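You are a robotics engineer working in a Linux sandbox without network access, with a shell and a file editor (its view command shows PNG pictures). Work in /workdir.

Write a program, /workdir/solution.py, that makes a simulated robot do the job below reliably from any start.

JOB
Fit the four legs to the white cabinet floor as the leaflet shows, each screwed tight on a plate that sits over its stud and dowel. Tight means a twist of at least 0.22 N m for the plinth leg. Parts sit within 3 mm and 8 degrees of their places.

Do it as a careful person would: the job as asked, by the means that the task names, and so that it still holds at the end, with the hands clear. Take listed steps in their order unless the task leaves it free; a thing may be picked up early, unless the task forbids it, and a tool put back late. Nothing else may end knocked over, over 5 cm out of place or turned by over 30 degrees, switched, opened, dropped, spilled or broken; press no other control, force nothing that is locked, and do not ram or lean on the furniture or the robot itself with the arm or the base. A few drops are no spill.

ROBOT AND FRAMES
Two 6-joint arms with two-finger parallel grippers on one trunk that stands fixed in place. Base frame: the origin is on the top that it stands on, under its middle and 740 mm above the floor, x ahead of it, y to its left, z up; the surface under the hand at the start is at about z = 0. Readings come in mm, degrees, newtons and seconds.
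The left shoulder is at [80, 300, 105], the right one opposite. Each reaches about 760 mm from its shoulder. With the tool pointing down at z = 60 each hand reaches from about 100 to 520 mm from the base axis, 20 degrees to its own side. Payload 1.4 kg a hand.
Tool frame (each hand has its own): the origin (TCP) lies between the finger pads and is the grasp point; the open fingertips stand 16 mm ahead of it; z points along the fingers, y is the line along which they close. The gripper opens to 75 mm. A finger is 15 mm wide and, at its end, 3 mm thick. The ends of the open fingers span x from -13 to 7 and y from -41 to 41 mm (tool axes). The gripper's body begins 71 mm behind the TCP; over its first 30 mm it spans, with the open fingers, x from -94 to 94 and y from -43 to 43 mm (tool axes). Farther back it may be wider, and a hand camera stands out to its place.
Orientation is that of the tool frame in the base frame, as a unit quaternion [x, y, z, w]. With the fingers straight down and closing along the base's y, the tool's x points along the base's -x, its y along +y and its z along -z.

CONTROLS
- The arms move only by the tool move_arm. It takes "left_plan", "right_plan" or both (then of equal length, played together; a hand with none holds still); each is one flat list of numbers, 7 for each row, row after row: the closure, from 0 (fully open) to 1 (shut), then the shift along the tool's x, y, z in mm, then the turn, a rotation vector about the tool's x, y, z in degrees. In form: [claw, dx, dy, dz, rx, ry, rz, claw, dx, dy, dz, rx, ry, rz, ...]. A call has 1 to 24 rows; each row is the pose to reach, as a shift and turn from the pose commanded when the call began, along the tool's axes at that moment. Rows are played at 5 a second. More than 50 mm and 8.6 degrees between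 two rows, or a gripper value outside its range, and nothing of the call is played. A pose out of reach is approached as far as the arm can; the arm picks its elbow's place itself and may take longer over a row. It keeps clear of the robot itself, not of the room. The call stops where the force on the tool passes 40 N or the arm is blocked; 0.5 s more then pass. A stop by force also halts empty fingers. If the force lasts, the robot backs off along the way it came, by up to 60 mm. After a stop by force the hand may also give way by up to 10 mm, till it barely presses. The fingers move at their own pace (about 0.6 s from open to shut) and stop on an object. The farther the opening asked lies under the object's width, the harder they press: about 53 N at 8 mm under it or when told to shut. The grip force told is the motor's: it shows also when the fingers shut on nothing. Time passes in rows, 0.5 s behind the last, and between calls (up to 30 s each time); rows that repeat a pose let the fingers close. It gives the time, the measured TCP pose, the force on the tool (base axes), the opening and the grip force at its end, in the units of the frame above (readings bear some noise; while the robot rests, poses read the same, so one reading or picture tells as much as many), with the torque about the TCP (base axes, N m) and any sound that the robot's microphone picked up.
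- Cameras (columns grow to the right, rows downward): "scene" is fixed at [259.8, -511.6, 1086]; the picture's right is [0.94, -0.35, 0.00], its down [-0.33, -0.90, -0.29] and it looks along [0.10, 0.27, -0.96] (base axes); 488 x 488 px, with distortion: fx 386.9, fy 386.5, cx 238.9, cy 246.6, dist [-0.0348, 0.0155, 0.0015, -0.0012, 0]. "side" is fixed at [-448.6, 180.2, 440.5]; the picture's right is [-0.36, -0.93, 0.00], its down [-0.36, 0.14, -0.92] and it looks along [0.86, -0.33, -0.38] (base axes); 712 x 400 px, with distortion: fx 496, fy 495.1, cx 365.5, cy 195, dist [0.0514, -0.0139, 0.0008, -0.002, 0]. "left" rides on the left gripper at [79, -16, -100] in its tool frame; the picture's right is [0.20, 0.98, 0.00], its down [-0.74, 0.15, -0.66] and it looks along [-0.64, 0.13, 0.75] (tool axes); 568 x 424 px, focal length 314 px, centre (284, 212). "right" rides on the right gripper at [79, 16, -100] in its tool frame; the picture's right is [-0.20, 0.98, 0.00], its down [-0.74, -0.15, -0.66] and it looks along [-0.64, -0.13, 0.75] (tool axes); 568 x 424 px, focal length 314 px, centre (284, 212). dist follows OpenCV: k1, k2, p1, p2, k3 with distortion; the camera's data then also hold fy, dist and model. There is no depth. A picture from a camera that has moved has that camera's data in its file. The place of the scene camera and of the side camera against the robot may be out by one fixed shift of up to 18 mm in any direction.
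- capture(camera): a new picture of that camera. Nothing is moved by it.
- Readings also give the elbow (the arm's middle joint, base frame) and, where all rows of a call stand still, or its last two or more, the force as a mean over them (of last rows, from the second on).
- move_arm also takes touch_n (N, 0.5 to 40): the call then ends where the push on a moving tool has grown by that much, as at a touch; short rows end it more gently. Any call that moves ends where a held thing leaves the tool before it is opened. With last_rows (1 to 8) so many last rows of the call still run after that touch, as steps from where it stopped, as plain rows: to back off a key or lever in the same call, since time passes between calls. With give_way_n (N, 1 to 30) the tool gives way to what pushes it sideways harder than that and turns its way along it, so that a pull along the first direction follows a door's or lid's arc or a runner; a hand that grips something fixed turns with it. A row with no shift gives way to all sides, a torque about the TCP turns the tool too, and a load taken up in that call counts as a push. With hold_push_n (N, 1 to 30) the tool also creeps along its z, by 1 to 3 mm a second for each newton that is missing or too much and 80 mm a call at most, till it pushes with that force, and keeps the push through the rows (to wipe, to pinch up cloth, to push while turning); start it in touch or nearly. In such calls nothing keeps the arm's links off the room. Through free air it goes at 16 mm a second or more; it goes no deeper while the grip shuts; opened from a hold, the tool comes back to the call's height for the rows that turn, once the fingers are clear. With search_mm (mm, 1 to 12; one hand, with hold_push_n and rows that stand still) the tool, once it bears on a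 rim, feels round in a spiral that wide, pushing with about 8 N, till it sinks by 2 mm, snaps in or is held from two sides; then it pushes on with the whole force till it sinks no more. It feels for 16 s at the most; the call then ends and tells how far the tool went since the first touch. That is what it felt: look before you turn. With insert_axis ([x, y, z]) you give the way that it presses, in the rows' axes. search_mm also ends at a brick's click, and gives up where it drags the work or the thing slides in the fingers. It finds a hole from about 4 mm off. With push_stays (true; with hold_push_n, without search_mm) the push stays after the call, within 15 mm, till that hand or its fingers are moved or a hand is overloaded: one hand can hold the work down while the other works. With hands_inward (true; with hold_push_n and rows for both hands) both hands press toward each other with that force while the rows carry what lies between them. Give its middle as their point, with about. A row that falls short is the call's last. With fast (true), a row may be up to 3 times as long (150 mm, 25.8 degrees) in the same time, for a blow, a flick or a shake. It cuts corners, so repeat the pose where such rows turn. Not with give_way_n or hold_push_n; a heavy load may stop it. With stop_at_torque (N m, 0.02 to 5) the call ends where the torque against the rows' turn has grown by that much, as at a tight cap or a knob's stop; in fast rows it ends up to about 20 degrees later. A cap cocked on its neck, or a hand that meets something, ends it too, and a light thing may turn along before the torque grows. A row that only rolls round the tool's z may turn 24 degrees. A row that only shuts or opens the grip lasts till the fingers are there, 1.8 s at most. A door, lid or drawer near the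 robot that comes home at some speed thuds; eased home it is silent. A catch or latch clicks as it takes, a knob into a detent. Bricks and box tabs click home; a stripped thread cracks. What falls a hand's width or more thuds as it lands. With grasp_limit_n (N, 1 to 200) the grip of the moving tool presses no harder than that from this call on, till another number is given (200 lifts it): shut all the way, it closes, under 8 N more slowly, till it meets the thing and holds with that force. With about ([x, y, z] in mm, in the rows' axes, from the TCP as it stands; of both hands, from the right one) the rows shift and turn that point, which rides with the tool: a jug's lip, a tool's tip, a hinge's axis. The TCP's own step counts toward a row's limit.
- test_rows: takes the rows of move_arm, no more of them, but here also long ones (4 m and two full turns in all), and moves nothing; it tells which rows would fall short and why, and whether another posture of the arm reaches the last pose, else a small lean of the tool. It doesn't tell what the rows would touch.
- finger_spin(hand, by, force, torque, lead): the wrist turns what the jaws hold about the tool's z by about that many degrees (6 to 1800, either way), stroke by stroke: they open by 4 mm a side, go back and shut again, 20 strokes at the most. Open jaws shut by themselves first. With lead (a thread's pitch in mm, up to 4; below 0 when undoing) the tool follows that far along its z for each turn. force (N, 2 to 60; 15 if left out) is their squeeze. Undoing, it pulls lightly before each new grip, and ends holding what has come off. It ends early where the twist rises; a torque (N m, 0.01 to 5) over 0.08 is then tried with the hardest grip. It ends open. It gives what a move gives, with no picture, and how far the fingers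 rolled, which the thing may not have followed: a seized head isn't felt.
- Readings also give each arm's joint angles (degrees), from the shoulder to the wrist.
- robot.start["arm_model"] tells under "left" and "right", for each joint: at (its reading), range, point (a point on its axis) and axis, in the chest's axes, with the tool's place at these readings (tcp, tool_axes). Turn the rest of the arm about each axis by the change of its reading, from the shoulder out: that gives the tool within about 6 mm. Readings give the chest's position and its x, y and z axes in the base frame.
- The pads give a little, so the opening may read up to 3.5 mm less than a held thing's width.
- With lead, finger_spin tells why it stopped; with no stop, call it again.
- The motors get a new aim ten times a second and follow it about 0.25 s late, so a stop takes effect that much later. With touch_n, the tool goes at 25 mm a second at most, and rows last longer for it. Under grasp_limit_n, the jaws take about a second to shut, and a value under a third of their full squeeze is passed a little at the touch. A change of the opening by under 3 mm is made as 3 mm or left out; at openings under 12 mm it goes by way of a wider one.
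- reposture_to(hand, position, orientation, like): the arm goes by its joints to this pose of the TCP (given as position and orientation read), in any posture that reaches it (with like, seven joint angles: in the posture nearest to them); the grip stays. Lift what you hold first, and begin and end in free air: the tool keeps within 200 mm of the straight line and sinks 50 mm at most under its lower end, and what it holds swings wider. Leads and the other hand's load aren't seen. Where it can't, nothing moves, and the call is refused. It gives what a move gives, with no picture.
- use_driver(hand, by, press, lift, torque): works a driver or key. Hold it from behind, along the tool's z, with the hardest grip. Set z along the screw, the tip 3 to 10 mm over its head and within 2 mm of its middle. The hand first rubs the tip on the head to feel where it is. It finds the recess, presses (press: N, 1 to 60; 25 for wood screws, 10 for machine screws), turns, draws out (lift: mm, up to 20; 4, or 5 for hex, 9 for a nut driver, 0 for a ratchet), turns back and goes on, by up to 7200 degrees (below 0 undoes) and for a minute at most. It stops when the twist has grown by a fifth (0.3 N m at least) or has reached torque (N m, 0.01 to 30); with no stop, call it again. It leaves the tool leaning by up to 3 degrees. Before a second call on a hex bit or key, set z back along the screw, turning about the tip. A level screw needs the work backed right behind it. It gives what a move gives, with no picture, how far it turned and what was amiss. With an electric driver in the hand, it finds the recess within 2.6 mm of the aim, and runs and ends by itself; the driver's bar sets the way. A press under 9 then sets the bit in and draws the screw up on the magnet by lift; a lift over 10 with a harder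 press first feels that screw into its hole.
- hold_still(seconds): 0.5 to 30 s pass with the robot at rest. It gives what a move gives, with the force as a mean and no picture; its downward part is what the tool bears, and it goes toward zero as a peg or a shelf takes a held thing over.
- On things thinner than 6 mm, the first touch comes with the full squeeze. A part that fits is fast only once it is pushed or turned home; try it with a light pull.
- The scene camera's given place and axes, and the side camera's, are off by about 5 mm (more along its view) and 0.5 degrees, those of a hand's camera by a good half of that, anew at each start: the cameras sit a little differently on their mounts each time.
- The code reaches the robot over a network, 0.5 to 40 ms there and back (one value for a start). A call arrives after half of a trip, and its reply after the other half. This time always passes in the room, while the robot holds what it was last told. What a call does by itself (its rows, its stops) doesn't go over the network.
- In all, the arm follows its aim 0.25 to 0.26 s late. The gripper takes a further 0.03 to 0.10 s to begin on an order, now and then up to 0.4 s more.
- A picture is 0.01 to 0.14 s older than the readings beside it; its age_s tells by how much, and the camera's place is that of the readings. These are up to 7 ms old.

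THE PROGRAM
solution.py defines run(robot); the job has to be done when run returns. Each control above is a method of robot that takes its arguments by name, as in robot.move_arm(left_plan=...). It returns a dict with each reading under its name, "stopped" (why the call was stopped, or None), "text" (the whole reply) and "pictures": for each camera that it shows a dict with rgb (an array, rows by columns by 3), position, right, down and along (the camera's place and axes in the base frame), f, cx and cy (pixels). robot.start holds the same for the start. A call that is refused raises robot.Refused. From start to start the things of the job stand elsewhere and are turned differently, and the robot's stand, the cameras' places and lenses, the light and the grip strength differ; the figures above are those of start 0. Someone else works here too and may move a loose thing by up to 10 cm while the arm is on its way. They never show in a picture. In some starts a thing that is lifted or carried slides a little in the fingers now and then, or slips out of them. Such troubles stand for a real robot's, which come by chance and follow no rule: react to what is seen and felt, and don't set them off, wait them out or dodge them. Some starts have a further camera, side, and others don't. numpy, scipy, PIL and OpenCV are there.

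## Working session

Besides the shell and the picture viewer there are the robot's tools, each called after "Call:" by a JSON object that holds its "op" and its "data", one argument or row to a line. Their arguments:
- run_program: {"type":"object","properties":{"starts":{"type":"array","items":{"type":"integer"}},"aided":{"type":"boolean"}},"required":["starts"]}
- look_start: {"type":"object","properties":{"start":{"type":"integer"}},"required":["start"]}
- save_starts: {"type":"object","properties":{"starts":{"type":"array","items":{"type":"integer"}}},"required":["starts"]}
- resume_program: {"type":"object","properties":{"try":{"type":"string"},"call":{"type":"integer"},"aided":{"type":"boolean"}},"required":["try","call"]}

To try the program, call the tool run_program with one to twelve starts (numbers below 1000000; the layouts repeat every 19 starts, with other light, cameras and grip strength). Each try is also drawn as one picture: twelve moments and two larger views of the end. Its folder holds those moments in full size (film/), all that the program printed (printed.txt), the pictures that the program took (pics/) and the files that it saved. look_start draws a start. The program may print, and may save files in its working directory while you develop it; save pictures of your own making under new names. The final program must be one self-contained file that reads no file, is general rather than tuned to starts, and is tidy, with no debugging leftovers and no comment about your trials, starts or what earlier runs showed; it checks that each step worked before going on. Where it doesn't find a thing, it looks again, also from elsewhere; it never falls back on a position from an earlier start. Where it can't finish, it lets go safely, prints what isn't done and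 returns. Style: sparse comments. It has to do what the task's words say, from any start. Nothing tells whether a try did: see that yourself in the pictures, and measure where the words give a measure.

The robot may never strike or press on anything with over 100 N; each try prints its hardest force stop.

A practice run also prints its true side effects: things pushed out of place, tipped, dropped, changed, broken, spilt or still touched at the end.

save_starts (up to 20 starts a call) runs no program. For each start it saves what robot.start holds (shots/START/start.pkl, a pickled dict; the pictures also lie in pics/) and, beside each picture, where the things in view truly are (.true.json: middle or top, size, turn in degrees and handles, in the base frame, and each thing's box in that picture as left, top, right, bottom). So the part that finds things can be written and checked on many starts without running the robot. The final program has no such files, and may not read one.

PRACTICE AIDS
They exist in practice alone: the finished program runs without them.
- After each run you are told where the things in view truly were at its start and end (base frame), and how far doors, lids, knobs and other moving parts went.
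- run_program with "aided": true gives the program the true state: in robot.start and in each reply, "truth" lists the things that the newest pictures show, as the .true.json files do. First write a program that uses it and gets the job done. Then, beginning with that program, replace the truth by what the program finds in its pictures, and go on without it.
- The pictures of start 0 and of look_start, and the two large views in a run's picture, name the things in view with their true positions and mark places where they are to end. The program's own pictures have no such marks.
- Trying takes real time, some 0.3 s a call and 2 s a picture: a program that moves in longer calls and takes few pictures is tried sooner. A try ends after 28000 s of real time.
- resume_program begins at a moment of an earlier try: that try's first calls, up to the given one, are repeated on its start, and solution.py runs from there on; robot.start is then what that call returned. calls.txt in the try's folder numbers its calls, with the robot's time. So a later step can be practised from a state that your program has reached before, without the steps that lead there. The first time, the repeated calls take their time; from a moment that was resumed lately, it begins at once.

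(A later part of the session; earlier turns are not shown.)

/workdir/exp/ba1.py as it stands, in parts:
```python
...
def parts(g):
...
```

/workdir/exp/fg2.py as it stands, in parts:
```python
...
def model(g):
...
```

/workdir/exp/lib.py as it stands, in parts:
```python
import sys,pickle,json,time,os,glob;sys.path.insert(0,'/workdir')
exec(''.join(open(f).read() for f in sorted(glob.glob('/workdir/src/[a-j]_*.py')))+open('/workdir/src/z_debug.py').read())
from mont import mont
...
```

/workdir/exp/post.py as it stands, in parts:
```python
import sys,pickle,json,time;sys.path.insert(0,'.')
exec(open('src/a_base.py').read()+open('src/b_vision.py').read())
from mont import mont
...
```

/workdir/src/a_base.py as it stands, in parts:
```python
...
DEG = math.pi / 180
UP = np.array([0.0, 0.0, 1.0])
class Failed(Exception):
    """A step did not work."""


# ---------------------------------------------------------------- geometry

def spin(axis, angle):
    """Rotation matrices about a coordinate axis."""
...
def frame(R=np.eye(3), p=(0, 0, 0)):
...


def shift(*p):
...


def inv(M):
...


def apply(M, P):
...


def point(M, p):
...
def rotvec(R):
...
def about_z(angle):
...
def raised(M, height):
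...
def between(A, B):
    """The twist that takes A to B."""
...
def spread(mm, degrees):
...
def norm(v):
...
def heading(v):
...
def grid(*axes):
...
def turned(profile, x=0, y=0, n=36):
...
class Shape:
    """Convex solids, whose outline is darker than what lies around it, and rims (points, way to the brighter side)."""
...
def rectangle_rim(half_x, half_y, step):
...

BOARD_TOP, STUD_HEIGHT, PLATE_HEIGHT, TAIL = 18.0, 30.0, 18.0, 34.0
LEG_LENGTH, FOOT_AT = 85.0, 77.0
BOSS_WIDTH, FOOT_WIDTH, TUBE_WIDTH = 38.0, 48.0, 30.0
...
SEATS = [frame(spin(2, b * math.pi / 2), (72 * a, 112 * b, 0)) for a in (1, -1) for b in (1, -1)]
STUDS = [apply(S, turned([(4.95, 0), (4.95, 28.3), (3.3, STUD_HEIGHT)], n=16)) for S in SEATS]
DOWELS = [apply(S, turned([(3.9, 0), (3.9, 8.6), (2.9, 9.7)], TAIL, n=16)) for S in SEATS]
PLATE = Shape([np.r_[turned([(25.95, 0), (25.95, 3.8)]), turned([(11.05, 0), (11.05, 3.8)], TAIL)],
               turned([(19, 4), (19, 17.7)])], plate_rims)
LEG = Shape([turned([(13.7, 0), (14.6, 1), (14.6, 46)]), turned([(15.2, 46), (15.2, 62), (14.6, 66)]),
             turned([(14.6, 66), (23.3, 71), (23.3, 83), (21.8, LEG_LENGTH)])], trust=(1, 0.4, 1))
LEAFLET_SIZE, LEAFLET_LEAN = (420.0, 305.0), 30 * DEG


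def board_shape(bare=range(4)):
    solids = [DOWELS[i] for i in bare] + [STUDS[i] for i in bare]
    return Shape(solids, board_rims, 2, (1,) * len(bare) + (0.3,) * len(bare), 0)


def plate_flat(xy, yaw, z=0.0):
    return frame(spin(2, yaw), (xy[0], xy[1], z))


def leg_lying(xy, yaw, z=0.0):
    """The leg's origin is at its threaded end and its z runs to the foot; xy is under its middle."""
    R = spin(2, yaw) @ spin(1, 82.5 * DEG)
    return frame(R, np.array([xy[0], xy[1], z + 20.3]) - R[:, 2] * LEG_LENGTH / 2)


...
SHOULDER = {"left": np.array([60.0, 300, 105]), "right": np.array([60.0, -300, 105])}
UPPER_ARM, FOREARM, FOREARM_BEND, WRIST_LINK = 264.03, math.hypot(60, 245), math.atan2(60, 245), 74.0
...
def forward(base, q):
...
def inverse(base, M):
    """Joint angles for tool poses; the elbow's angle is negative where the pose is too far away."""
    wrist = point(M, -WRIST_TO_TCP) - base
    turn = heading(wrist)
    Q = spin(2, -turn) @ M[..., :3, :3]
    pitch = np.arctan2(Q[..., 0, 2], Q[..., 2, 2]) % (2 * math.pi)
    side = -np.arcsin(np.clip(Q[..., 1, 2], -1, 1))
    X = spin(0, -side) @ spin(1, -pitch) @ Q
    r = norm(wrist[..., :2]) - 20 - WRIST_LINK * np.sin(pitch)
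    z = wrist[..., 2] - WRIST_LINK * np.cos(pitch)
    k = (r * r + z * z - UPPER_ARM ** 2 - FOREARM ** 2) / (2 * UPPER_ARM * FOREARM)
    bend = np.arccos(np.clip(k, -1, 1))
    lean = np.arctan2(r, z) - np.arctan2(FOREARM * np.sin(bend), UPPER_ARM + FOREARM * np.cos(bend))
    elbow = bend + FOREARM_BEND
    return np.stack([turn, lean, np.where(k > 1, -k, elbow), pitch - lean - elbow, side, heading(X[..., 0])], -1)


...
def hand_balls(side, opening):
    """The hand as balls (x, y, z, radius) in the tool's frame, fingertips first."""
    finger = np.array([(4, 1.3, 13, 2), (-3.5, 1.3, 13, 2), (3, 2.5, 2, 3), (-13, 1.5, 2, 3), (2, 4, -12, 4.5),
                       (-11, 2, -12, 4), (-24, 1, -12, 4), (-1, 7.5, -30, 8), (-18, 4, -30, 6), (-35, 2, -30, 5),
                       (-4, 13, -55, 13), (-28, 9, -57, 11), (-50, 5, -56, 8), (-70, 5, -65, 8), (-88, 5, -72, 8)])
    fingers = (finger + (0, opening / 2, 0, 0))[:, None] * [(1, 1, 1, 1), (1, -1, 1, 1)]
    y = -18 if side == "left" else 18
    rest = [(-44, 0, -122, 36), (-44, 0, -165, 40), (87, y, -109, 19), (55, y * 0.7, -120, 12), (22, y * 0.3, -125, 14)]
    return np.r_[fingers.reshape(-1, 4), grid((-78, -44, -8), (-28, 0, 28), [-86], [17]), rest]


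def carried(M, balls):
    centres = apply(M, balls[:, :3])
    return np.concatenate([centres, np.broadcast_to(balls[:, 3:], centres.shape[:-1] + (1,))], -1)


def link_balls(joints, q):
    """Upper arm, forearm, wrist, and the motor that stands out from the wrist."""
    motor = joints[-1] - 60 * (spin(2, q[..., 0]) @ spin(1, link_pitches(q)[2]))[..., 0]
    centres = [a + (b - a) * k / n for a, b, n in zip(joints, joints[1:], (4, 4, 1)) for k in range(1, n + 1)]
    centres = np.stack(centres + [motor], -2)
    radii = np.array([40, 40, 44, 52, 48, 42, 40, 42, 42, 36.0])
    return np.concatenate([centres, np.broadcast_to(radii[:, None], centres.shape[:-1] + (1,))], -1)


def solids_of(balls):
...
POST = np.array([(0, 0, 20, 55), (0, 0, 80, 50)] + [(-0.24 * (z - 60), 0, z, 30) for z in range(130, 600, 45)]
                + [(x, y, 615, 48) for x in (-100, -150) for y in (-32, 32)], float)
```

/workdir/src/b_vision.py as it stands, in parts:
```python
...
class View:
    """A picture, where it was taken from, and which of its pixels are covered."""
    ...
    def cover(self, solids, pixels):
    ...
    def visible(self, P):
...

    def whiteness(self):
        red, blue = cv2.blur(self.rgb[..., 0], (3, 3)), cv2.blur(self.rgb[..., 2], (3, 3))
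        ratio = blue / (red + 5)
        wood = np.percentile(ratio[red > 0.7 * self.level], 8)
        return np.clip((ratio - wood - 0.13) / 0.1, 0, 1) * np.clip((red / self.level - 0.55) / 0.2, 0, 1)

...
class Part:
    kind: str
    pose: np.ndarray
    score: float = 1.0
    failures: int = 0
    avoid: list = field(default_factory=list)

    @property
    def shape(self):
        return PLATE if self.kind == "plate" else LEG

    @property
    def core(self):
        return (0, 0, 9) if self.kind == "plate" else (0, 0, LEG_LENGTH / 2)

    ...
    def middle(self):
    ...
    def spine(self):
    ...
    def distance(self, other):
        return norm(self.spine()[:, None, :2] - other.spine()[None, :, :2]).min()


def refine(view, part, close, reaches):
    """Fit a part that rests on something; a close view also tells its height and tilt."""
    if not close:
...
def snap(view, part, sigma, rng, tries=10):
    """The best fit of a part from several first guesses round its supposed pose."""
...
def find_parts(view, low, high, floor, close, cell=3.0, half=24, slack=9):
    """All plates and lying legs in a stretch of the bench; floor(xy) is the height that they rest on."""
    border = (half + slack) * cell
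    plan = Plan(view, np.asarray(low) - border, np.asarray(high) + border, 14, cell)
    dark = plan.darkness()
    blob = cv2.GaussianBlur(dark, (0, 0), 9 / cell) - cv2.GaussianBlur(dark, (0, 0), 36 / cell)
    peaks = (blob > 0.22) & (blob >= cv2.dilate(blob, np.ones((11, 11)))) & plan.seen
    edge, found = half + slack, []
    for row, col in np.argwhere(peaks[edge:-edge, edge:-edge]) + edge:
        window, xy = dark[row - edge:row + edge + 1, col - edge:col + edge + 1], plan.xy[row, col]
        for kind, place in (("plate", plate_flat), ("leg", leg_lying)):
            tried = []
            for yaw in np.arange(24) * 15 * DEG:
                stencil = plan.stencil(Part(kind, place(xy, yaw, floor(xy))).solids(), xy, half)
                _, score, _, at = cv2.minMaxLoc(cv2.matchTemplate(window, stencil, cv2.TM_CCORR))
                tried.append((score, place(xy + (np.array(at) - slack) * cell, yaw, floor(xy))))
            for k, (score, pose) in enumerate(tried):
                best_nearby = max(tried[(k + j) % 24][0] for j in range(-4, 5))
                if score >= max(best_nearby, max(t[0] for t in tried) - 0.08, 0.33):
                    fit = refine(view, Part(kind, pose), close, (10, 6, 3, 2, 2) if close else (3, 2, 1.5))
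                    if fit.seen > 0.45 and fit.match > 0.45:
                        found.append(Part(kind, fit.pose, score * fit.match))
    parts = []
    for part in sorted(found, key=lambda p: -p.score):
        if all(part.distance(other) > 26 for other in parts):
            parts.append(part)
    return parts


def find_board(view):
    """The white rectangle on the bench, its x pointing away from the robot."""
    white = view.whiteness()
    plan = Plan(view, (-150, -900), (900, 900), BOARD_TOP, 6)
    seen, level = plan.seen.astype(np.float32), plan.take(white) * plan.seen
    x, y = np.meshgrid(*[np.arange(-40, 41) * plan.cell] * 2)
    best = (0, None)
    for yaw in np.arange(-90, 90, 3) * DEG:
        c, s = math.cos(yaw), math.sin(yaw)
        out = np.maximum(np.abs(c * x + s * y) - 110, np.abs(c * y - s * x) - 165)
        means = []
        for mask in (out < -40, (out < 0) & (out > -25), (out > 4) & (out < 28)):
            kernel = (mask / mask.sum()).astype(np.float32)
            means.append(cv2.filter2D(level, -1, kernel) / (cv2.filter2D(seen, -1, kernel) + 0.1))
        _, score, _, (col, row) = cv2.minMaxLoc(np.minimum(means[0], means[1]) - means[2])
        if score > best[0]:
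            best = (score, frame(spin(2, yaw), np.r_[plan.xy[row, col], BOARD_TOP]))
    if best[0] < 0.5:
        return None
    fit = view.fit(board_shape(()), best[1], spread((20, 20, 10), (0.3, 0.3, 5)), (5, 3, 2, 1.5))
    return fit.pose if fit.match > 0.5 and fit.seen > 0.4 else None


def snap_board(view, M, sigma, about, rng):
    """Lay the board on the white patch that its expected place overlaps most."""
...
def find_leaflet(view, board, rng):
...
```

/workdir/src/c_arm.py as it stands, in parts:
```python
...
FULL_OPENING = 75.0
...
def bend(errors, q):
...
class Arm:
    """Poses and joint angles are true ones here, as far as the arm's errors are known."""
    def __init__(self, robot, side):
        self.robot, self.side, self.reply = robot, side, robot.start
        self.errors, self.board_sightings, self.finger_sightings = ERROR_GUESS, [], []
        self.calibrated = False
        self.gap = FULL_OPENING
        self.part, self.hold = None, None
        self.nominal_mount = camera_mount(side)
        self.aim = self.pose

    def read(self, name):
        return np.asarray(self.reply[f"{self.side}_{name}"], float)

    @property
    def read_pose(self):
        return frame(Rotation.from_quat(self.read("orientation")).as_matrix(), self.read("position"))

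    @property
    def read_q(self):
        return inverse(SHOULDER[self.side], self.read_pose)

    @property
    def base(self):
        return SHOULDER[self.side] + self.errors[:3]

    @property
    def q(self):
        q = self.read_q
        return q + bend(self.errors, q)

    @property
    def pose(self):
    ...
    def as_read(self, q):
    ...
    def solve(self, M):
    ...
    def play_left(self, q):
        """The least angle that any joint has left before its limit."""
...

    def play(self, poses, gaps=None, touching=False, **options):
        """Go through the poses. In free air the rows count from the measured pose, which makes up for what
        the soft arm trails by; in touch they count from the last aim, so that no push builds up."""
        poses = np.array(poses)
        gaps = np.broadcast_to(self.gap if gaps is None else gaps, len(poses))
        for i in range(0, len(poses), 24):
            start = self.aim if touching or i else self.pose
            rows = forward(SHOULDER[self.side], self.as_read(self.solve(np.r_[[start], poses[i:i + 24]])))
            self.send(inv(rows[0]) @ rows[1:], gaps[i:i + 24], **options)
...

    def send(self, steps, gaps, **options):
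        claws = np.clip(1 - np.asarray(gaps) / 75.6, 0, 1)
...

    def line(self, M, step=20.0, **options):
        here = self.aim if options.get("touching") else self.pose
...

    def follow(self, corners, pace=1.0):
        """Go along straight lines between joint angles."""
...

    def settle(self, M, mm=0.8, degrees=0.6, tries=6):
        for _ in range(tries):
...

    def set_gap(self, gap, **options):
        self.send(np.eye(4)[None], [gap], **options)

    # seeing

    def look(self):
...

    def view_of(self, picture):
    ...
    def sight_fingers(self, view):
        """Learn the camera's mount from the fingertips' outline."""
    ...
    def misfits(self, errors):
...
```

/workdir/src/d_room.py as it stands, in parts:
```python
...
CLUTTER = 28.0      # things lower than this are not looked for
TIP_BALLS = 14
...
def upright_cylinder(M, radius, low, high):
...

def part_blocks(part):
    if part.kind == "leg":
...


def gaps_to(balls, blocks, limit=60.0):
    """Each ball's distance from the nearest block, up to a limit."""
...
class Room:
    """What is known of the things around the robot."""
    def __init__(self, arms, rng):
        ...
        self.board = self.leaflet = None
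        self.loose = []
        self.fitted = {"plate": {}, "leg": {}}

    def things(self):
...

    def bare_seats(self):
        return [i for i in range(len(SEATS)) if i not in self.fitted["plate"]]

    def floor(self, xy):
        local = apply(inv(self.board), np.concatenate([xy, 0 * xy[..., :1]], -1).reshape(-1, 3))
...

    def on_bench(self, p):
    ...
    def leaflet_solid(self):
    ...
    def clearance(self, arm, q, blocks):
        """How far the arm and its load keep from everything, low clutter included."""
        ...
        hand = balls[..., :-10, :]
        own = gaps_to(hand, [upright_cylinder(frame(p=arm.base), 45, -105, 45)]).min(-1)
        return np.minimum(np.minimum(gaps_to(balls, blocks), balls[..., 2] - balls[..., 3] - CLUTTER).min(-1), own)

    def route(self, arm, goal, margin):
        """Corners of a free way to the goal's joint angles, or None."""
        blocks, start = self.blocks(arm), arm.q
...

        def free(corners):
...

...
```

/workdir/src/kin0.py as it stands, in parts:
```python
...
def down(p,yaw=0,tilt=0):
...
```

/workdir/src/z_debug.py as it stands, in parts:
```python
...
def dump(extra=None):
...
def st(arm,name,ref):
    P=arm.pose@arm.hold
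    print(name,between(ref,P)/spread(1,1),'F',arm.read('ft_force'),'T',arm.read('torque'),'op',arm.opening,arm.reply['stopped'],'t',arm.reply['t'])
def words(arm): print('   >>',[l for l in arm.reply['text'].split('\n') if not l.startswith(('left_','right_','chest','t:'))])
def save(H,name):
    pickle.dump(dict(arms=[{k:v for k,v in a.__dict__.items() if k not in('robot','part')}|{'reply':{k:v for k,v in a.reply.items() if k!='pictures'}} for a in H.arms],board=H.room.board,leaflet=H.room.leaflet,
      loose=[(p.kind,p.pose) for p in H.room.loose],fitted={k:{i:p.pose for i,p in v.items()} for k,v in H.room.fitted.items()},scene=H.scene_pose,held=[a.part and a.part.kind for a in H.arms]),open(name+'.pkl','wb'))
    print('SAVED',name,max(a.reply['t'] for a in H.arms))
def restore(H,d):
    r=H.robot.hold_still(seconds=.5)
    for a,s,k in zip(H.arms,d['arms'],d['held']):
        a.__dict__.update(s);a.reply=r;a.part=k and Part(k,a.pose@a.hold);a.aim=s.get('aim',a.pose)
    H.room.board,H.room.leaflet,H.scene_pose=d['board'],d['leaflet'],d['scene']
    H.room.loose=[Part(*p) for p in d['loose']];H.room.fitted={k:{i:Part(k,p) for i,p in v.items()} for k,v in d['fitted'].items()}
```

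```bash
cd /workdir && python3 - <<'EOF'
import re
def sub(path, old, new):
    s=open(path).read(); assert s.count(old)==1,(path,old,s.count(old)); open(path,'w').write(s.replace(old,new))
def span(path,a,b,new):
    s=open(path).read(); i=s.index(a); j=s.index(b,i) if b else len(s); open(path,'w').write(s[:i]+new+s[j:])
A='src/a_base.py'
span(A,"LEG = Shape(","LEAFLET_SIZE,",'''LEG = Shape([turned([(15, 0), (15, 46)]), turned([(15.5, 46), (15.5, 62), (15, 66)]),
             turned([(15, 66), (23.7, 71), (23.7, 83.3), (22.2, LEG_LENGTH)])], trust=(1, 0.4, 1))
''')
span(A,"def board_shape","def plate_flat",'''def board_shape(bare=(), plated=()):
    """The board with the studs of the bare seats and the plates of the others."""
    solids = [DOWELS[i] for i in bare] + [apply(SEATS[i], PLATE.solids[0]) for i in plated]
    return Shape(solids + [STUDS[i] for i in bare], board_rims, 2, (1,) * len(solids) + (0.3,) * len(bare), 0)


''')
sub(A,'''def leg_lying(''','''def leg_standing(xy, yaw, z=0.0):
    return plate_flat(xy, yaw, z)


def leg_lying(''') if 0 else None
sub(A,"def plate_flat(xy","def standing(xy")
sub(A,'''    """Joint angles for tool poses; the elbow's angle is negative where the pose is too far away."""''','''    """Joint angles for tool poses; the elbow is past its limit where the pose is too far away."""''')
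sub(A,"    elbow = bend + FOREARM_BEND\n","    elbow = bend + FOREARM_BEND - np.maximum(k - 1, 0)\n")
sub(A,"np.where(k > 1, -k, elbow), pitch","elbow, pitch")
span(A,"    fingers = (finger + (0, opening / 2","def link_balls",'''    y = -18 if side == "left" else 18
    rest = [(-44, 0, -122, 36), (-44, 0, -165, 40), (87, y, -109, 19), (55, y * 0.7, -120, 12), (22, y * 0.3, -125, 14)]
    balls = np.r_[(finger[:, None] * [(1, 1, 1, 1), (1, -1, 1, 1)]).reshape(-1, 4),
                  grid((-78, -44, -8), (-28, 0, 28), [-86], [17]), rest]
    apart = np.zeros_like(balls)
    apart[:2 * len(finger), 1] = np.tile([0.5, -0.5], len(finger))
    return balls + np.multiply.outer(opening, apart)


def carried(M, balls):
    centres = apply(M, balls[..., :3])
    return np.concatenate([centres, np.broadcast_to(balls[..., 3:], centres.shape[:-1] + (1,))], -1)


''')
B='src/b_vision.py'
sub(B,'''        for kind, place in (("plate", plate_flat), ("leg", leg_lying)):
            tried = []
            for yaw in np.arange(24) * 15 * DEG:''','''        for kind, place, turns in (("plate", standing, 24), ("leg", leg_lying, 24), ("leg", standing, 1)):
            tried = []
            for yaw in np.arange(turns) * 15 * DEG:''')
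sub(B,"tried[(k + j) % 24]","tried[(k + j) % turns]")
sub(B,'"""All plates and lying legs in','"""All plates and legs in')
sub(B,"board_shape(()), best[1]","board_shape(), best[1]")
sub(B,"    failures: int = 0\n    avoid: list = field(default_factory=list)\n","    failures: int = 0\n    bad_grips: list = field(default_factory=list)\n")
C='src/c_arm.py'
sub(C,"        self.aim = self.pose\n","        self.aim_q = self.read_q\n")
sub(C,'''    @property
    def mount(self):''','''    @property
    def aim(self):
        return forward(self.base, self.aim_q + bend(self.errors, self.aim_q))

    @property
    def load(self):
        """The pose of the part in the hand."""
        return self.pose @ self.hold

    @property
    def mount(self):''')
span(C,"        poses = np.array(poses)\n","    def send(self",'''        q = self.as_read(self.solve(np.array(poses)))
        if not touching:
            self.aim_q = self.read_q
        for i in range(0, len(q), 24):
            rows = forward(SHOULDER[self.side], np.vstack([self.aim_q, q[i:i + 24]]))
            self.send(inv(rows[0]) @ rows[1:], **options)
            self.aim_q = self.read_q if self.reply["stopped"] else q[i:i + 24][-1]
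            if self.part and self.opening < self.width - 9:
                raise Dropped(f"the {self.part.kind} slipped out of the {self.side} hand")
            if self.reply["stopped"]:
                return False
        return True

''')
sub(C,"def play(self, poses, gaps=None, touching=False, **options):","def play(self, poses, touching=False, **options):")
span(C,"    def send(self","    def line(self",'''    def send(self, steps, **options):
        claws = np.full(len(steps), np.clip(1 - self.gap / 75.6, 0, 1))
        rows = np.c_[claws, steps[:, :3, 3], rotvec(steps[:, :3, :3]) / DEG]
        self.reply = self.robot.move_arm(**{f"{self.side}_plan": rows.ravel().tolist()}, **options)
        if self.reply["stopped"]:
            debug("STOP", self.side, None, (), self.reply["stopped"], self.reply["t"], self.read("ft_force"), self.read("torque"))

''')
span(C,"    def follow(self","    def settle(self",'''    def follow(self, goal):
        """Go straight to these joint angles, starting and ending slowly."""
        poses = forward(self.base, np.linspace(self.q, goal, 300))
        steps = between(poses[:-1], poses[1:])
        run = np.r_[0, np.cumsum(np.maximum(norm(steps[:, :3]) / 42, norm(steps[:, 3:]) / (7 * DEG)))]
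        rows = np.arange(1, math.ceil(run[-1]) + 3)
        marks = np.cumsum(np.minimum(1, 0.34 * np.minimum(rows, rows[::-1])))
        return self.play(poses[np.minimum(np.searchsorted(run, marks * run[-1] / marks[-1]), len(poses) - 1)])

''')
span(C,"    def set_gap(self","    # seeing",'''    def set_gap(self, gap):
        self.gap = gap
        self.send(np.eye(4)[None])

''')
sub(C,"self.part, self.hold = None, None","self.part, self.hold, self.width = None, None, 0.0")
sub(A,'''    """A step did not work."""
''','''    """A step did not work."""


class Dropped(Failed):
    """The part has left the hand."""
''')
D='src/d_room.py'
span(D,"    def bare_seats","    def floor",'''    def board_shape(self):
        plated = list(self.fitted["plate"])
        return board_shape([i for i in range(len(SEATS)) if i not in plated], plated)

    def missing(self, kind):
        return len(SEATS) - len(self.fitted[kind])

    def candidates(self, kind):
        """The likeliest loose parts of a kind, as many as are still needed."""
        return sorted((part for part in self.loose if part.kind == kind), key=lambda p: -p.score)[:self.missing(kind)]

''')
sub(D,"        self.loose = []\n","        self.loose, self.mistaken = [], []\n")
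sub(D,'''        own = gaps_to(hand, [upright_cylinder(frame(p=arm.base), 45, -105, 45)]).min(-1)''','''        own = gaps_to(hand, [pedestal(arm)]).min(-1)''')
sub(D,'''def part_blocks(part):''','''def pedestal(arm):
    return upright_cylinder(frame(p=arm.base), 45, -105, 45)


def part_blocks(part):''')
sub(D,'''        """Corners of a free way to the goal's joint angles, or None."""''','''        """Corners of a free way from the arm's joint angles to the goal's, or None."""''')
EOF
cat > src/e_look.py <<'EOF'


# ---------------------------------------------------------------- finding things

FOLDED = np.array([0, -25, 100, 78, 0, 0]) * DEG
PARKING = (100, 138, 62, 20, -20)


class Surveyor:
    """Finds the things, moves the arms about, and calibrates them on the board."""

    def __init__(self, robot):
        self.robot, self.rng = robot, np.random.default_rng(0)
        self.arms = [Arm(robot, side) for side in SHOULDER]
        self.room = Room(self.arms, self.rng)
        self.scene_pose = None

    def go(self, arm, q):
        for margin in (25, 25, 15) if arm.calibrated else (45, 45, 30):
            corners = self.room.route(arm, q, margin)
            if corners and all(arm.follow(corner) for corner in corners[1:]):
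                return
        raise Failed(f"no free way for the {arm.side} arm")

    def go_to(self, arm, M):
        q = arm.solve(M)
        if arm.play_left(q) < -3 * DEG:
            raise Failed(f"the {arm.side} arm does not reach")
        self.go(arm, q)

    def park(self, arm, first=PARKING[0]):
        """Fold the arm up, turned outward by the first of these angles that is free."""
        blocks = self.room.blocks(arm)
        for turn in (first,) + PARKING:
            q = FOLDED + np.r_[turn * DEG * (1 if arm.side == "left" else -1), np.zeros(5)]
            if self.room.clearance(arm, q, blocks) > 50:
                if np.abs(arm.q - q).max() > 8 * DEG:
                    self.go(arm, q)
                return

    def scene_view(self, picture=None):
        view = View(picture or self.robot.capture(camera="scene")["pictures"]["scene"], self.scene_pose)
        view.cover(solids_of(POST) + [P for arm in self.arms for P in arm.solids()], 4)
        return view

    def find_board(self, view):
        """Fix the board's place and the leaflet's, and set the scene camera right against the board."""
        seen = find_board(view)
        if seen is None:
            return False
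        if self.room.board is None:
            self.room.board = frame(spin(2, heading(seen[:3, 0])), np.r_[seen[:2, 3], BOARD_TOP])
        self.scene_pose = view.pose = self.room.board @ inv(seen) @ view.pose
        self.room.leaflet = find_leaflet(view, self.room.board, self.rng)
        return True

    def first_look(self):
        view = self.scene_view(self.robot.start["pictures"]["scene"])
        for turn in (None,) + PARKING[:2]:
            if self.find_board(view):
                break
            for arm in self.arms:
                out = arm.q[0] if turn is None else turn * DEG * (1 if arm.side == "left" else -1)
                arm.follow(FOLDED + np.r_[out, np.zeros(5)])
            view = self.scene_view()
        if self.room.board is None and not self.find_board(view):
            raise Failed("the cabinet floor was not found")
        self.survey(view)
        for turn in PARKING[:4]:
            self.overview(turn, again=turn == PARKING[0])
            if all(sum(part.score > 0.42 for part in self.room.candidates(kind)) == len(SEATS) for kind in KINDS):
                break

    def overview(self, turn=PARKING[0], again=False):
        """Survey the bench with the arms parked."""
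        for arm in self.arms:
            self.park(arm, turn)
        view = self.scene_view()
        if again:
            self.find_board(view)
        self.survey(view)

    def survey(self, view, close=False):
        """Bring the list of loose parts up to date as far as the view shows them."""
        room = self.room
        fitted = [part for parts in room.fitted.values() for part in parts.values()]
        view.cover([room.leaflet_solid()] + [P for part in fitted for P in part.solids()], 2)
        corners = apply(room.board, grid((-420, 420), (-690, 690), [0]))[:, :2]
        if close:
            corners = view.pose[:2, 3] + grid((-450, 450), (-450, 450))
        found = [part for part in find_parts(view, corners.min(0), corners.max(0), room.floor, close)
                 if room.on_bench(part.middle) and part.score > 0.3 and room.mistaken_near(part) < 2]
        for old in list(room.loose):
            new = min(found, key=old.distance, default=None)
            if new and old.distance(new) < 26:
                if old.resembles(new) or (new.score < old.score and not view.shows(old)):
                    old.score = max(old.score, new.score)
                    found.remove(new)
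                else:
                    room.loose.remove(old)
            elif view.shows(old) and not close:
                room.loose.remove(old)
        room.loose += found
        debug("survey", None, view, [(p.shape, p.pose) for p in room.loose], [(p.kind, *p.middle[:2].round().tolist(), round(p.score, 2)) for p in room.loose])

    def further_looks(self):
        """Look over the bench from one place after another, pausing after each look."""
        for turn in PARKING[:4]:
            self.overview(turn)
            yield
        for arm in self.arms:
            self.make_ready(arm)
            for k, (out, tilt) in enumerate(((150, 0), (330, 0), (450, 20))):
                for turn in np.arange(-120, 121, 48)[::(-1) ** k] * DEG:
                    M = frame(spin(2, turn), arm.base) @ frame(spin(1, math.pi - tilt * DEG), (out, 0, 90))
                    q = arm.solve(M)
                    if arm.play_left(q) > 0 and self.room.clearance(arm, q, self.room.blocks(arm)) > 35:
                        self.go(arm, q)
                        self.survey(arm.look(), close=True)
                        yield

    def make_ready(self, arm):
        for other in self.arms:
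            if other is not arm:
                self.park(other)
        if not arm.calibrated:
            self.calibrate(arm)

    def sight_board(self, arm, view, doubt=1.0):
        """The board as this view shows it, or None. The arm learns from it."""
        room, M, believed = self.room, self.room.board, arm.pose
        view.cover([P for part in room.loose + list(room.fitted["leg"].values()) for P in part.solids()], 3)
        if doubt > 1:
            M = snap_board(view, M, doubt * spread((5, 5, 3), 0.7), arm.pose, self.rng)
        fit = view.fit(room.board_shape(), M, spread(6, 1.5), (12, 8, 4, 2, 2))
        debug("board", arm.side, view, [(room.board_shape(), fit.pose)], fit.match, fit.seen,
              between(room.board, fit.pose) / spread(1, 1))
        if fit.match < 0.78 or fit.seen < (0.35 if doubt > 1 else 0.12):
            return None
        arm.sight_board(view, fit, room.board)
        return arm.pose @ inv(believed) @ fit.pose

    def board_viewpoints(self, arm, n=6000):
        """Free joint angles from which the hand's camera sees much of the board, and how much."""
        room, rng = self.room, self.rng
        R = (spin(2, heading(room.board[:3, 3] - arm.base) + rng.uniform(-0.7, 0.7, n))
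             @ spin(1, math.pi - rng.uniform(-15, 60, n) * DEG) @ spin(0, rng.uniform(-0.5, 0.5, n))
             @ spin(2, rng.uniform(-2, 2, n)))
        sight = R @ arm.mount[:3, :3] @ np.array([0, -0.25, 0.97])
        eye = room.board[:3, 3] + rng.normal(0, 30, (n, 3)) * (1, 1, 0) - sight * rng.uniform(230, 380, (n, 1))
        q = arm.solve(frame(R, eye - R @ arm.mount[:3, 3]))
        q = q[(arm.play_left(q) > 5 * DEG) & (sight[:, 2] < -0.55)]
        q = q[room.clearance(arm, q, room.blocks(arm)) > 45]
        X = apply(inv(forward(arm.base, q) @ arm.mount) @ room.board, rectangle_rim(110, 165, 20)[0])
        x, y = X[..., 0] / np.maximum(X[..., 2], 1), X[..., 1] / np.maximum(X[..., 2], 1)
        between_fingers = (np.abs(x + 0.05 * (1 if arm.side == "left" else -1)) < 0.22) & (y < 0.35)
        return q, ((np.abs(x) < 0.83) & (y > -0.6) & ((y < 0.25 * np.abs(x) - 0.15) | between_fingers)).mean(1)

    def calibrate(self, arm, doubts=(5, 3, 2, 1.5, 1.5, 1.2, 1.2)):
        q, share = self.board_viewpoints(arm)
        if len(q) < len(doubts):
            raise Failed(f"the {arm.side} hand cannot look at the board")
        good, used = share >= min(0.5, np.quantile(share, 0.7)), []
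        q, share = q[good], share[good]
        arm.gap, arm.board_sightings = FULL_OPENING, []
        for _ in range(2 * len(doubts)):
            novelty = np.min([norm((q - u) * (1, 1, 1, 1, 1.5, 0.5)) for u in used] + [np.ones(len(q))], 0)
            best = np.argmax(novelty + share - 0.15 * np.abs(q - arm.q).max(1))
            used.append(q[best])
            self.go(arm, q[best])
            view = arm.look()
            arm.sight_fingers(view)
            self.sight_board(arm, arm.view_of(view.picture), doubts[len(arm.board_sightings)])
            if len(arm.board_sightings) == len(doubts):
                arm.calibrated = True
                debug("calibrated", arm.side, None, (), arm.errors / np.r_[1, 1, 1, [DEG] * 9, spread(1, 1)], np.abs(arm.misfits(arm.errors)).max())
                return
        raise Failed(f"the {arm.side} hand's camera does not find the board")
EOF
cat > src/f_plan.py <<'EOF'


# ---------------------------------------------------------------- choosing grips

@dataclass(eq=False)
class Grip:
    """The tool leans by tilt, and the pads meet the part's axis at this height, so deep ahead of the TCP."""
    tilt: float
    height: float
    depth: float
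    width: float
    gap: float
    cost: float

    def __post_init__(self):
        R = spin(1, math.pi - self.tilt)
        self.pose = frame(R, self.height * UP - R @ (-1, 0, self.depth))


def clears_foot(grip):
    foot = part_blocks(Part("leg", np.eye(4)))[1:]
    hand = carried(grip.pose, hand_balls("left", grip.width + 1))
    return gaps_to(hand if grip.width < FOOT_WIDTH else hand[28:], foot).min() > 3


USUAL_GRIPS = {
    "plate": [Grip(t, 7 + 6 * (math.cos(t) + abs(math.sin(t))), 9, BOSS_WIDTH, 62, 0.6 * abs(t))
              for t in np.array([0, 10, 20, 30, 38, 43, 46, 49, -10, -20, -30]) * DEG],
    "leg": [Grip(t, FOOT_AT, 4, FOOT_WIDTH, 70, 0.3 * (t < 0))
            for t in np.array([0, 8, 16, 24, 32, 40, 47, 54, 61, 68, 82, 97, 110, 120,
                               -8, -16, -45, -52, -60, -68, -82, -97, -110]) * DEG]}
# For a leg that lies far off or close to something: with the fingertips, or by the tube.
SPARE_GRIPS = list(filter(clears_foot, (
    Grip(t, height, depth, width, width + room, cost) for t in np.arange(-129, 146, 3) * DEG if abs(t) > 25 * DEG
    for height, depth, width, room, cost in (
        (FOOT_AT, 10, FOOT_WIDTH, 16, 1.0), (38, 6, TUBE_WIDTH, 18, 0.6), (50, 10.5, TUBE_WIDTH, 13, 1.4),
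        (32, 10.5, TUBE_WIDTH, 13, 1.5), (14, 10.5, TUBE_WIDTH, 13, 1.8)))))
TURNS, FINE_TURNS = np.arange(24) * 15 * DEG, np.arange(72) * 5 * DEG
LIFT, BACK_OFF = 38.0, 45.0
STEP_COST = 3.0


def backed_off(M, distance):
    """The tool drawn back and up, along the plane of its fingers."""
    y, z = M[..., :3, 1], M[..., :3, 2]
    away = UP - y * y[..., 2:] - 0.7 * z
    return frame(M[..., :3, :3], M[..., :3, 3] + distance * away / norm(away)[..., None])


def lifted(arm, M):
    """The tool raised, and drawn in a little where the arm is stretched."""
    out = (M[..., :3, 3] - arm.base) * (1, 1, 0)
    inward = np.clip((norm(out) - 590) / 3, 0, 25) / norm(out)
    return frame(M[..., :3, :3], M[..., :3, 3] + LIFT * UP - out * inward[..., None])


def shortfall(value, least, ample):
    share = np.clip((ample - value) / (ample - least), 0, None)
    return np.where(share > 1, np.inf, share ** 2 + 4 * np.minimum(share, 1) ** 8)


def longest_run(ok):
    """First index and length of the longest stretch of true values round a circle."""
    best, length = (0, 0), 0
    for i in range(2 * len(ok)):
        length = min(length + 1, len(ok)) if ok[i % len(ok)] else 0
        best = max(best, ((i - length + 1) % len(ok), length), key=lambda run: run[1])
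    return best


@dataclass
class Move:
    """One arm takes a part and puts it on a seat or, for another grip, on the board."""
    cost: float
    arm: Arm
    part: Part
    grip: Grip
    take: np.ndarray        # the tool's pose in the part's frame
    target: np.ndarray
    seat: object = None


class Planner:
    def __init__(self, room):
        self.room = room

    def strain(self, arm, part, tools, gap, slack=0.0, in_and_out=True):
        """How awkward each tool pose is, with the way in and out; infinite if it can't be had."""
        blocks = self.room.blocks(arm, [part], other_arm=False)
        ways = [tools, backed_off(tools, BACK_OFF), lifted(arm, tools)] if in_and_out else [tools]
        q = arm.solve(np.array(ways))
        cost = shortfall(arm.play_left(q).min(0) / DEG + slack, 1, 14)
        ok = np.isfinite(cost)
        balls = arm.balls(q[0][ok], np.broadcast_to(gap, ok.shape)[ok], load=False)
        height = balls[..., 2] - balls[..., 3] + slack
        cost[ok] += shortfall(height[:, TIP_BALLS:].min(1), 3, 20) + shortfall(height[:, TIP_BALLS:].min(1), -40, CLUTTER + 20)
        for way in q[:2]:
            ok = np.isfinite(cost)
            balls = arm.balls(way[ok], np.broadcast_to(gap, ok.shape)[ok], load=False)
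            gaps = np.minimum(gaps_to(balls, blocks, 25), balls[..., 2] - balls[..., 3]) + slack
            own = gaps_to(balls[:, :-10], [pedestal(arm)], 25).min(1) + slack
            cost[ok] += (shortfall(gaps[:, :TIP_BALLS].min(1), 0, 8)
                         + shortfall(np.minimum(gaps[:, TIP_BALLS:].min(1), own), 3, 22))
        return cost

    def grip_costs(self, arm, part, poses, grips, turns=TURNS):
        """Costs by the part's pose, the grip and the grip's turn about the part's axis."""
        tools = np.asarray(poses)[:, None, None] @ about_z(turns) @ np.array([g.pose for g in grips])[:, None]
        cost = self.strain(arm, part, tools, [[g.gap] for g in grips]) + [[g.cost] for g in grips]
        return cost + (0.25 * (1 + np.cos(turns)) if part.kind == "plate" else 3 * tools[..., 2, 1] ** 2)

    def take_costs(self, arm, part, grips):
        turns = TURNS if part.kind == "plate" else FINE_TURNS
        cost = self.grip_costs(arm, part, [part.pose], grips, turns)[0] + (0 if arm.calibrated else 1.5)
        tools = part.pose @ about_z(turns) @ np.array([g.pose for g in grips])[:, None]
        for bad in part.bad_grips:
            unlike = norm(tools[..., :3, 3] - bad[:3, 3]) / 30 + norm(tools[..., :3, 1:3] - bad[:3, 1:3]).sum(-1) / 0.8
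            cost += 2.5 * np.exp(-unlike ** 2)
        return cost

    def stroke(self, arm, leg, pose, take):
        """From which turn of the leg, and how far clockwise, the hand can screw it in its final pose."""
        tools = pose @ about_z(FINE_TURNS) @ take
        first, length = longest_run(self.strain(arm, leg, tools, 70, in_and_out=False) < 1.5)
        turns = FINE_TURNS[first] + np.arange(length) * FINE_TURNS[1]
        turns = turns[max(0, length - 37) // 2:][:37]
        return (turns[-1], turns[-1] - turns[0]) if length else (0.0, 0.0)

    def goals(self, kind):
        room = self.room
        seats = [i for i in range(len(SEATS)) if i not in room.fitted[kind]]
        return seats, [raised(room.board @ SEATS[i], PLATE_HEIGHT if kind == "leg" else 0) for i in seats]

    def goal_costs(self, arm, part, poses):
        grips = USUAL_GRIPS[part.kind]
        cost = self.grip_costs(arm, part, poses, grips)
        if part.kind == "leg":
            for k, g in np.ndindex(cost.shape[:2]):
                tilt = abs(grips[g].tilt)
                start, span = self.stroke(arm, part, poses[k], grips[g].pose) if tilt < 35 * DEG else (0, 0)
                behind = (start - TURNS + 1e-6) % (2 * math.pi)
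                cost[k, g] += np.where((behind < span - 40 * DEG) & (span > 55 * DEG), 0.5 * behind, np.inf)
                cost[k, g] += 2 / max(span, 0.1) + 3 * tilt + 20 * max(tilt - 25 * DEG, 0)
        return cost + (0 if arm.calibrated else 1.5)

    def stages(self, part):
        """Free places on the board where the part can be put down."""
        B, place = self.room.board, standing if part.kind == "plate" else leg_lying
        poses = [place(p, turn, BOARD_TOP) for p in apply(B, grid((-60, 0, 60), (-32, 32), [0])) for turn in TURNS[::2]]
        if part.kind == "leg":
            spots = np.r_[grid((-70, 0, 70), (-40, 0, 40), [0]), grid([0], (-120, -80, 80, 120), [0])]
            poses += list(frame(p=apply(B, spots)))
        poses = np.array(poses)
        others = [b for other in self.room.things() if other is not part for b in part_blocks(other)]
        others += [upright_cylinder(B @ S, 5, 0, STUD_HEIGHT) for S in SEATS]
        return poses[gaps_to(carried(poses, part.balls), others).min(-1) > 12]

    def resting_place(self, arm):
        """Where the part can be put down as it is now held, or None."""
        poses = self.stages(arm.part)[:, None] @ about_z(TURNS if arm.part.kind == "leg" else TURNS[:1])
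        cost = self.strain(arm, arm.part, poses @ inv(arm.hold), arm.width + 20) + 3 * (poses @ inv(arm.hold))[..., 2, 1] ** 2
        return poses.reshape(-1, 4, 4)[cost.argmin()] if np.isfinite(cost).any() else None

    def best_move(self, arm, part, grips, here, there, poses, seats=None):
        """A leg is round, so the grip's turn may differ between taking it and putting it down."""
        total = there + (here.min(-1, keepdims=True) if part.kind == "leg" else here)
        k, g, put = np.unravel_index(total.argmin(), total.shape)
        turn = FINE_TURNS[here[g].argmin()] if part.kind == "leg" else TURNS[put]
        return Move(total.min() + STEP_COST, arm, part, grips[g], about_z(turn) @ grips[g].pose,
                    poses[k] @ about_z(TURNS[put] - turn), seats and seats[k])

    def plan(self, part):
        """The first move of the easiest way to get the part onto a free seat, or None."""
        arms, usual = self.room.arms, USUAL_GRIPS[part.kind]
        seats, goals = self.goals(part.kind)
        here = {arm: self.take_costs(arm, part, usual) for arm in arms}
        at_goal = {arm: self.goal_costs(arm, part, goals) for arm in arms}
        moves = [self.best_move(arm, part, usual, here[arm], at_goal[arm], goals, seats) for arm in arms]
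        stages = self.stages(part)
        if len(stages) and min(move.cost for move in moves) > 2 * STEP_COST + 1:
            at_stage = {arm: self.grip_costs(arm, part, stages, usual) for arm in arms}
            onward = self.onward_costs(part, at_stage, at_goal)[:, None, None]
            for arm in arms:
                moves.append(self.best_move(arm, part, usual, here[arm], at_stage[arm] + onward, stages))
                if part.kind == "leg" and not part.upright:
                    spare = self.take_costs(arm, part, SPARE_GRIPS)
                    best = np.argsort(spare.min(-1))[:12]
                    grips = [SPARE_GRIPS[g] for g in best]
                    there = self.grip_costs(arm, part, stages, grips) + onward
                    moves.append(self.best_move(arm, part, grips, spare[best], there, stages))
        move = min(moves, key=lambda move: move.cost)
        return move if np.isfinite(move.cost) else None

    def onward_costs(self, part, at_stage, at_goal):
        """What it takes to get the part from each stage to a seat, by one more stage at most."""
        def by_grip(cost):
            return cost.min(-1) if part.kind == "leg" else cost.reshape(len(cost), -1)

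        onward = np.array([np.inf])
        for _ in range(2):
            rest = {arm: np.r_[by_grip(at_goal[arm]), by_grip(cost) + onward[:, None]].min(0) for arm, cost in at_stage.items()}
            onward = STEP_COST + np.min([(by_grip(cost) + rest[arm]).min(1) for arm, cost in at_stage.items()], 0)
        return onward

    def next_move(self, kind):
        """Parts near the board go first, while it is still empty; awkward ones wait till their neighbours are gone."""
        def rank(part):
            ease = min(self.take_costs(arm, part, USUAL_GRIPS[kind]).min() for arm in self.room.arms)
            on_board = self.room.floor(part.middle[:2]) > 0
            return min(ease, 4) + norm(part.middle - self.room.board[:3, 3]) / 150 + 2 * part.failures - 6 * on_board

        return next(filter(None, map(self.plan, sorted(self.room.candidates(kind), key=rank))), None)
EOF
cat > src/g_hands.py <<'EOF'


# ---------------------------------------------------------------- handling the parts

def rested(kind, pose):
    """A measured pose with the freedoms put right that the part's rest or roundness settles."""
    if kind == "plate":
        return frame(spin(2, heading(pose[:3, 0])), pose[:3, 3])
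    foot, z = point(pose, (0, 0, FOOT_AT)), pose[:3, 2]
    if z[2] > 0.9:
        return frame(p=foot - FOOT_AT * UP)
    return frame(spin(2, heading(z)) @ spin(1, math.acos(z[2])), foot - FOOT_AT * z)


def rolled_like(M, model):
    """M turned about its own z to be as like the model as it can."""
    R = M[:3, :3].T @ model[:3, :3]
    return M @ about_z(math.atan2(R[1, 0] - R[0, 1], R[0, 0] + R[1, 1]))


def merit(fit):
    return fit.match * fit.seen ** 0.3


class Handler(Surveyor):
    """Takes parts and puts them down."""

    def __init__(self, robot):
        super().__init__(robot)
        self.planner = Planner(self.room)

    def fit_loose(self, view, part, doubt=1.0):
        sigma = spread((6, 6, 2), (1, 1, 8)) if part.upright else spread((6, 6, 4), (5, 5, 8))
        return snap(view, part, doubt * sigma, self.rng)

    def locate(self, arm, part):
        """Measure a loose part and its neighbours from close by."""
        room, view = self.room, arm.look()
        others = [other for other in room.things() if other is not part]
        guesses = [part] + [guess for guess in find_parts(view, part.middle[:2] - 30, part.middle[:2] + 30, room.floor, True)
                            if all(guess.distance(other) > 20 for other in others)]
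        fit, best = max(((self.fit_loose(view, guess), guess) for guess in guesses), key=lambda pair: merit(pair[0]))
        debug("locate", arm.side, view, [(best.shape, fit.pose)], best.kind, fit.match, fit.seen, point(fit.pose, best.core) - part.middle, fit.pose[2, 2:])
        if fit.match < 0.6 or fit.seen < 0.3:
            room.loose.remove(part)
            room.mistaken.append(part)
            raise Failed(f"the {part.kind} is not where it was seen")
        part.kind, part.pose, part.score = best.kind, rested(best.kind, fit.pose), 1.0
        for other in room.loose:
            if other is not part and other.distance(part) < 100:
                fit = self.fit_loose(view, other)
                if fit.match > 0.8 and fit.seen > 0.6:
                    other.pose = rested(other.kind, fit.pose)

    def take(self, move):
        """Pick the part up; False if a close look shows that the move must be planned anew."""
        arm, part, grip = move.arm, move.part, move.grip
        kind, planned = part.kind, part.pose @ move.take
        arm.gap = grip.gap
        self.go_to(arm, backed_off(planned, BACK_OFF))
        self.locate(arm, part)
        if part.kind == "leg" and part.upright:
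            part.pose = rolled_like(part.pose, planned @ inv(move.take))
        tool = part.pose @ move.take
        change, strains = between(planned, tool), self.planner.strain(arm, part, np.array([planned, tool]), grip.gap, 3)
        if part.kind != kind or norm(change[:3]) > 25 or norm(change[3:]) > 15 * DEG or not strains[1] < strains[0] + 2 < np.inf:
            if part.kind != kind or norm(change[:3]) > 3 or not np.isfinite(strains[1]):
                return False
        arm.line(backed_off(tool, 26))
        arm.settle(backed_off(tool, 20), 2, 1, 3)
        fit = self.fit_loose(view := arm.look(), part, 0.6)
        debug("near", arm.side, view, [(part.shape, fit.pose)], fit.match, fit.seen, point(fit.pose, part.core) - part.middle)
        if fit.match < 0.5 and fit.seen > 0.3:
            raise Failed(f"the {kind} has moved")
        if fit.match > 0.75 and fit.seen > 0.45:
            part.pose = rolled_like(rested(kind, fit.pose), part.pose) if kind == "leg" else rested(kind, fit.pose)
            tool = part.pose @ move.take
        arm.settle(backed_off(tool, 10), 1.5, 1, 2)
        arm.line(tool, 6)
        arm.settle(tool, 1.2, 1, 2)
        off = between(tool, arm.pose)
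        if norm(off[:3]) < 7:
            arm.set_gap(0)
        debug("grip", arm.side, None, (), arm.opening, off / spread(1, 1), between(tool, arm.pose) / spread(1, 1), arm.read("ft_force"))
        if not grip.width - 6 < arm.opening < grip.width + 3:
            part.bad_grips.append(tool)
            self.let_go(arm, grip.gap)
            raise Failed(f"the fingers did not close on the {kind}")
        self.room.loose.remove(part)
        arm.part, arm.width, arm.hold = part, grip.width, inv(arm.pose) @ part.pose
        arm.hold[1, 3] -= (inv(move.take) - arm.hold)[1] @ (0, 0, -grip.height, -1)
        arm.line(lifted(arm, arm.pose), 10, touching=True)
        self.measure_hold(arm)
        return True

    def measure_hold(self, arm):
        """See how the part now sits in the fingers. Gives the view, with the part covered."""
        part, view = arm.part, arm.look()
        part.pose = arm.load
        fit = snap(view, part, spread(2.5, 3), self.rng)
        if fit.match < 0.8:
            wide = snap(view, part, spread(7, 14), self.rng, 40)
            fit = wide if wide.match > fit.match + 0.08 else fit
        hold = inv(arm.pose) @ fit.pose
        hold = rolled_like(hold, arm.hold) if part.kind == "leg" else hold
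        debug("hold", arm.side, view, [(part.shape, fit.pose)], fit.match, fit.seen, point(hold, part.core) - point(arm.hold, part.core),
              between(arm.hold, hold)[3:] / DEG, arm.opening)
        if fit.match > 0.6 and fit.seen > 0.25:
            arm.hold, part.pose = hold, arm.pose @ hold
        elif arm.opening < arm.width - 9:
            raise Dropped(f"the {part.kind} slipped out of the {arm.side} hand")
        view.cover(part.solids(), 4)
        return view

    def lower(self, arm, floor, give=11.0):
        """Lower the part till its origin is at this height, or it bears on something and the aim lies `give` deeper."""
        while (z := arm.load[2, 3]) > floor + 0.8 and z - (arm.aim @ arm.hold)[2, 3] < give:
            if not arm.line(raised(arm.aim, -min(6, z - floor + 1.5)), 2.5, touching=True):
                raise Failed(f"the {arm.side} hand was stopped")
        return z

    def ease(self, arm, height=-2.0):
        """Take the push off."""
        arm.line(raised(arm.aim, arm.pose[2, 3] - arm.aim[2, 3] + height), 8, touching=True)

    def let_go(self, arm, gap):
        arm.part = None
        arm.set_gap(gap)
        arm.line(backed_off(arm.pose, BACK_OFF), 12)

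    def put_down(self, arm, target, gap):
        part = arm.part
        self.go_to(arm, raised(target, 28) @ inv(arm.hold))
        self.measure_hold(arm)
        if not np.isfinite(self.planner.strain(arm, part, (target @ inv(arm.hold))[None], gap, 4)[0]):
            raise Failed(f"the {part.kind} has slid too far to be put there")
        arm.settle(raised(target, 7) @ inv(arm.hold), 2, 1, 4)
        height = self.lower(arm, target[2, 3] - 6, 7) - target[2, 3]
        debug("put", arm.side, None, (), between(target, arm.load) / spread(1, 1), arm.read("ft_force"))
        if height > 7:
            raise Failed(f"something is under the {part.kind}")
        self.ease(arm)
        part.pose = frame(target[:3, :3], np.r_[arm.load[:2, 3], target[2, 3]])
        part.pose, part.bad_grips = rested(part.kind, part.pose), []
        self.room.loose.append(part)
        self.let_go(arm, gap)
EOF
cat > src/h_fit.py <<'EOF'


# ---------------------------------------------------------------- fitting the parts

THREAD_DEPTH = 4.5      # a leg set on its stud stands this far above its final height
TIGHT = 0.7             # N m as read: the 0.22 that are asked for, the wrist's friction, and a margin


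class Fitter(Handler):
    """Puts plates and legs on their seats."""

    def over_seat(self, arm, seat, target, height):
        """Bring the part over its seat. Gives its final pose as the hand's camera has it."""
        self.go_to(arm, raised(target, height + 14) @ inv(arm.hold))
        for _ in range(3):
            hold = arm.hold
            board = self.sight_board(arm, self.measure_hold(arm))
            if norm(between(hold, arm.hold)[3:]) < 3 * DEG and board is not None:
                break
            arm.line(raised(target, height + 18) @ inv(arm.hold))
        if not np.isfinite(self.planner.strain(arm, arm.part, (target @ inv(arm.hold))[None], arm.width + 12, 4, False)[0]):
            raise Failed(f"the {arm.part.kind} has slid too far to be fitted")
        if board is None:
            return target
        return frame(target[:3, :3], target[:3, 3] + (board @ SEATS[seat] - self.room.board @ SEATS[seat])[:3, 3])

    def find_stud(self, arm, goal, top):
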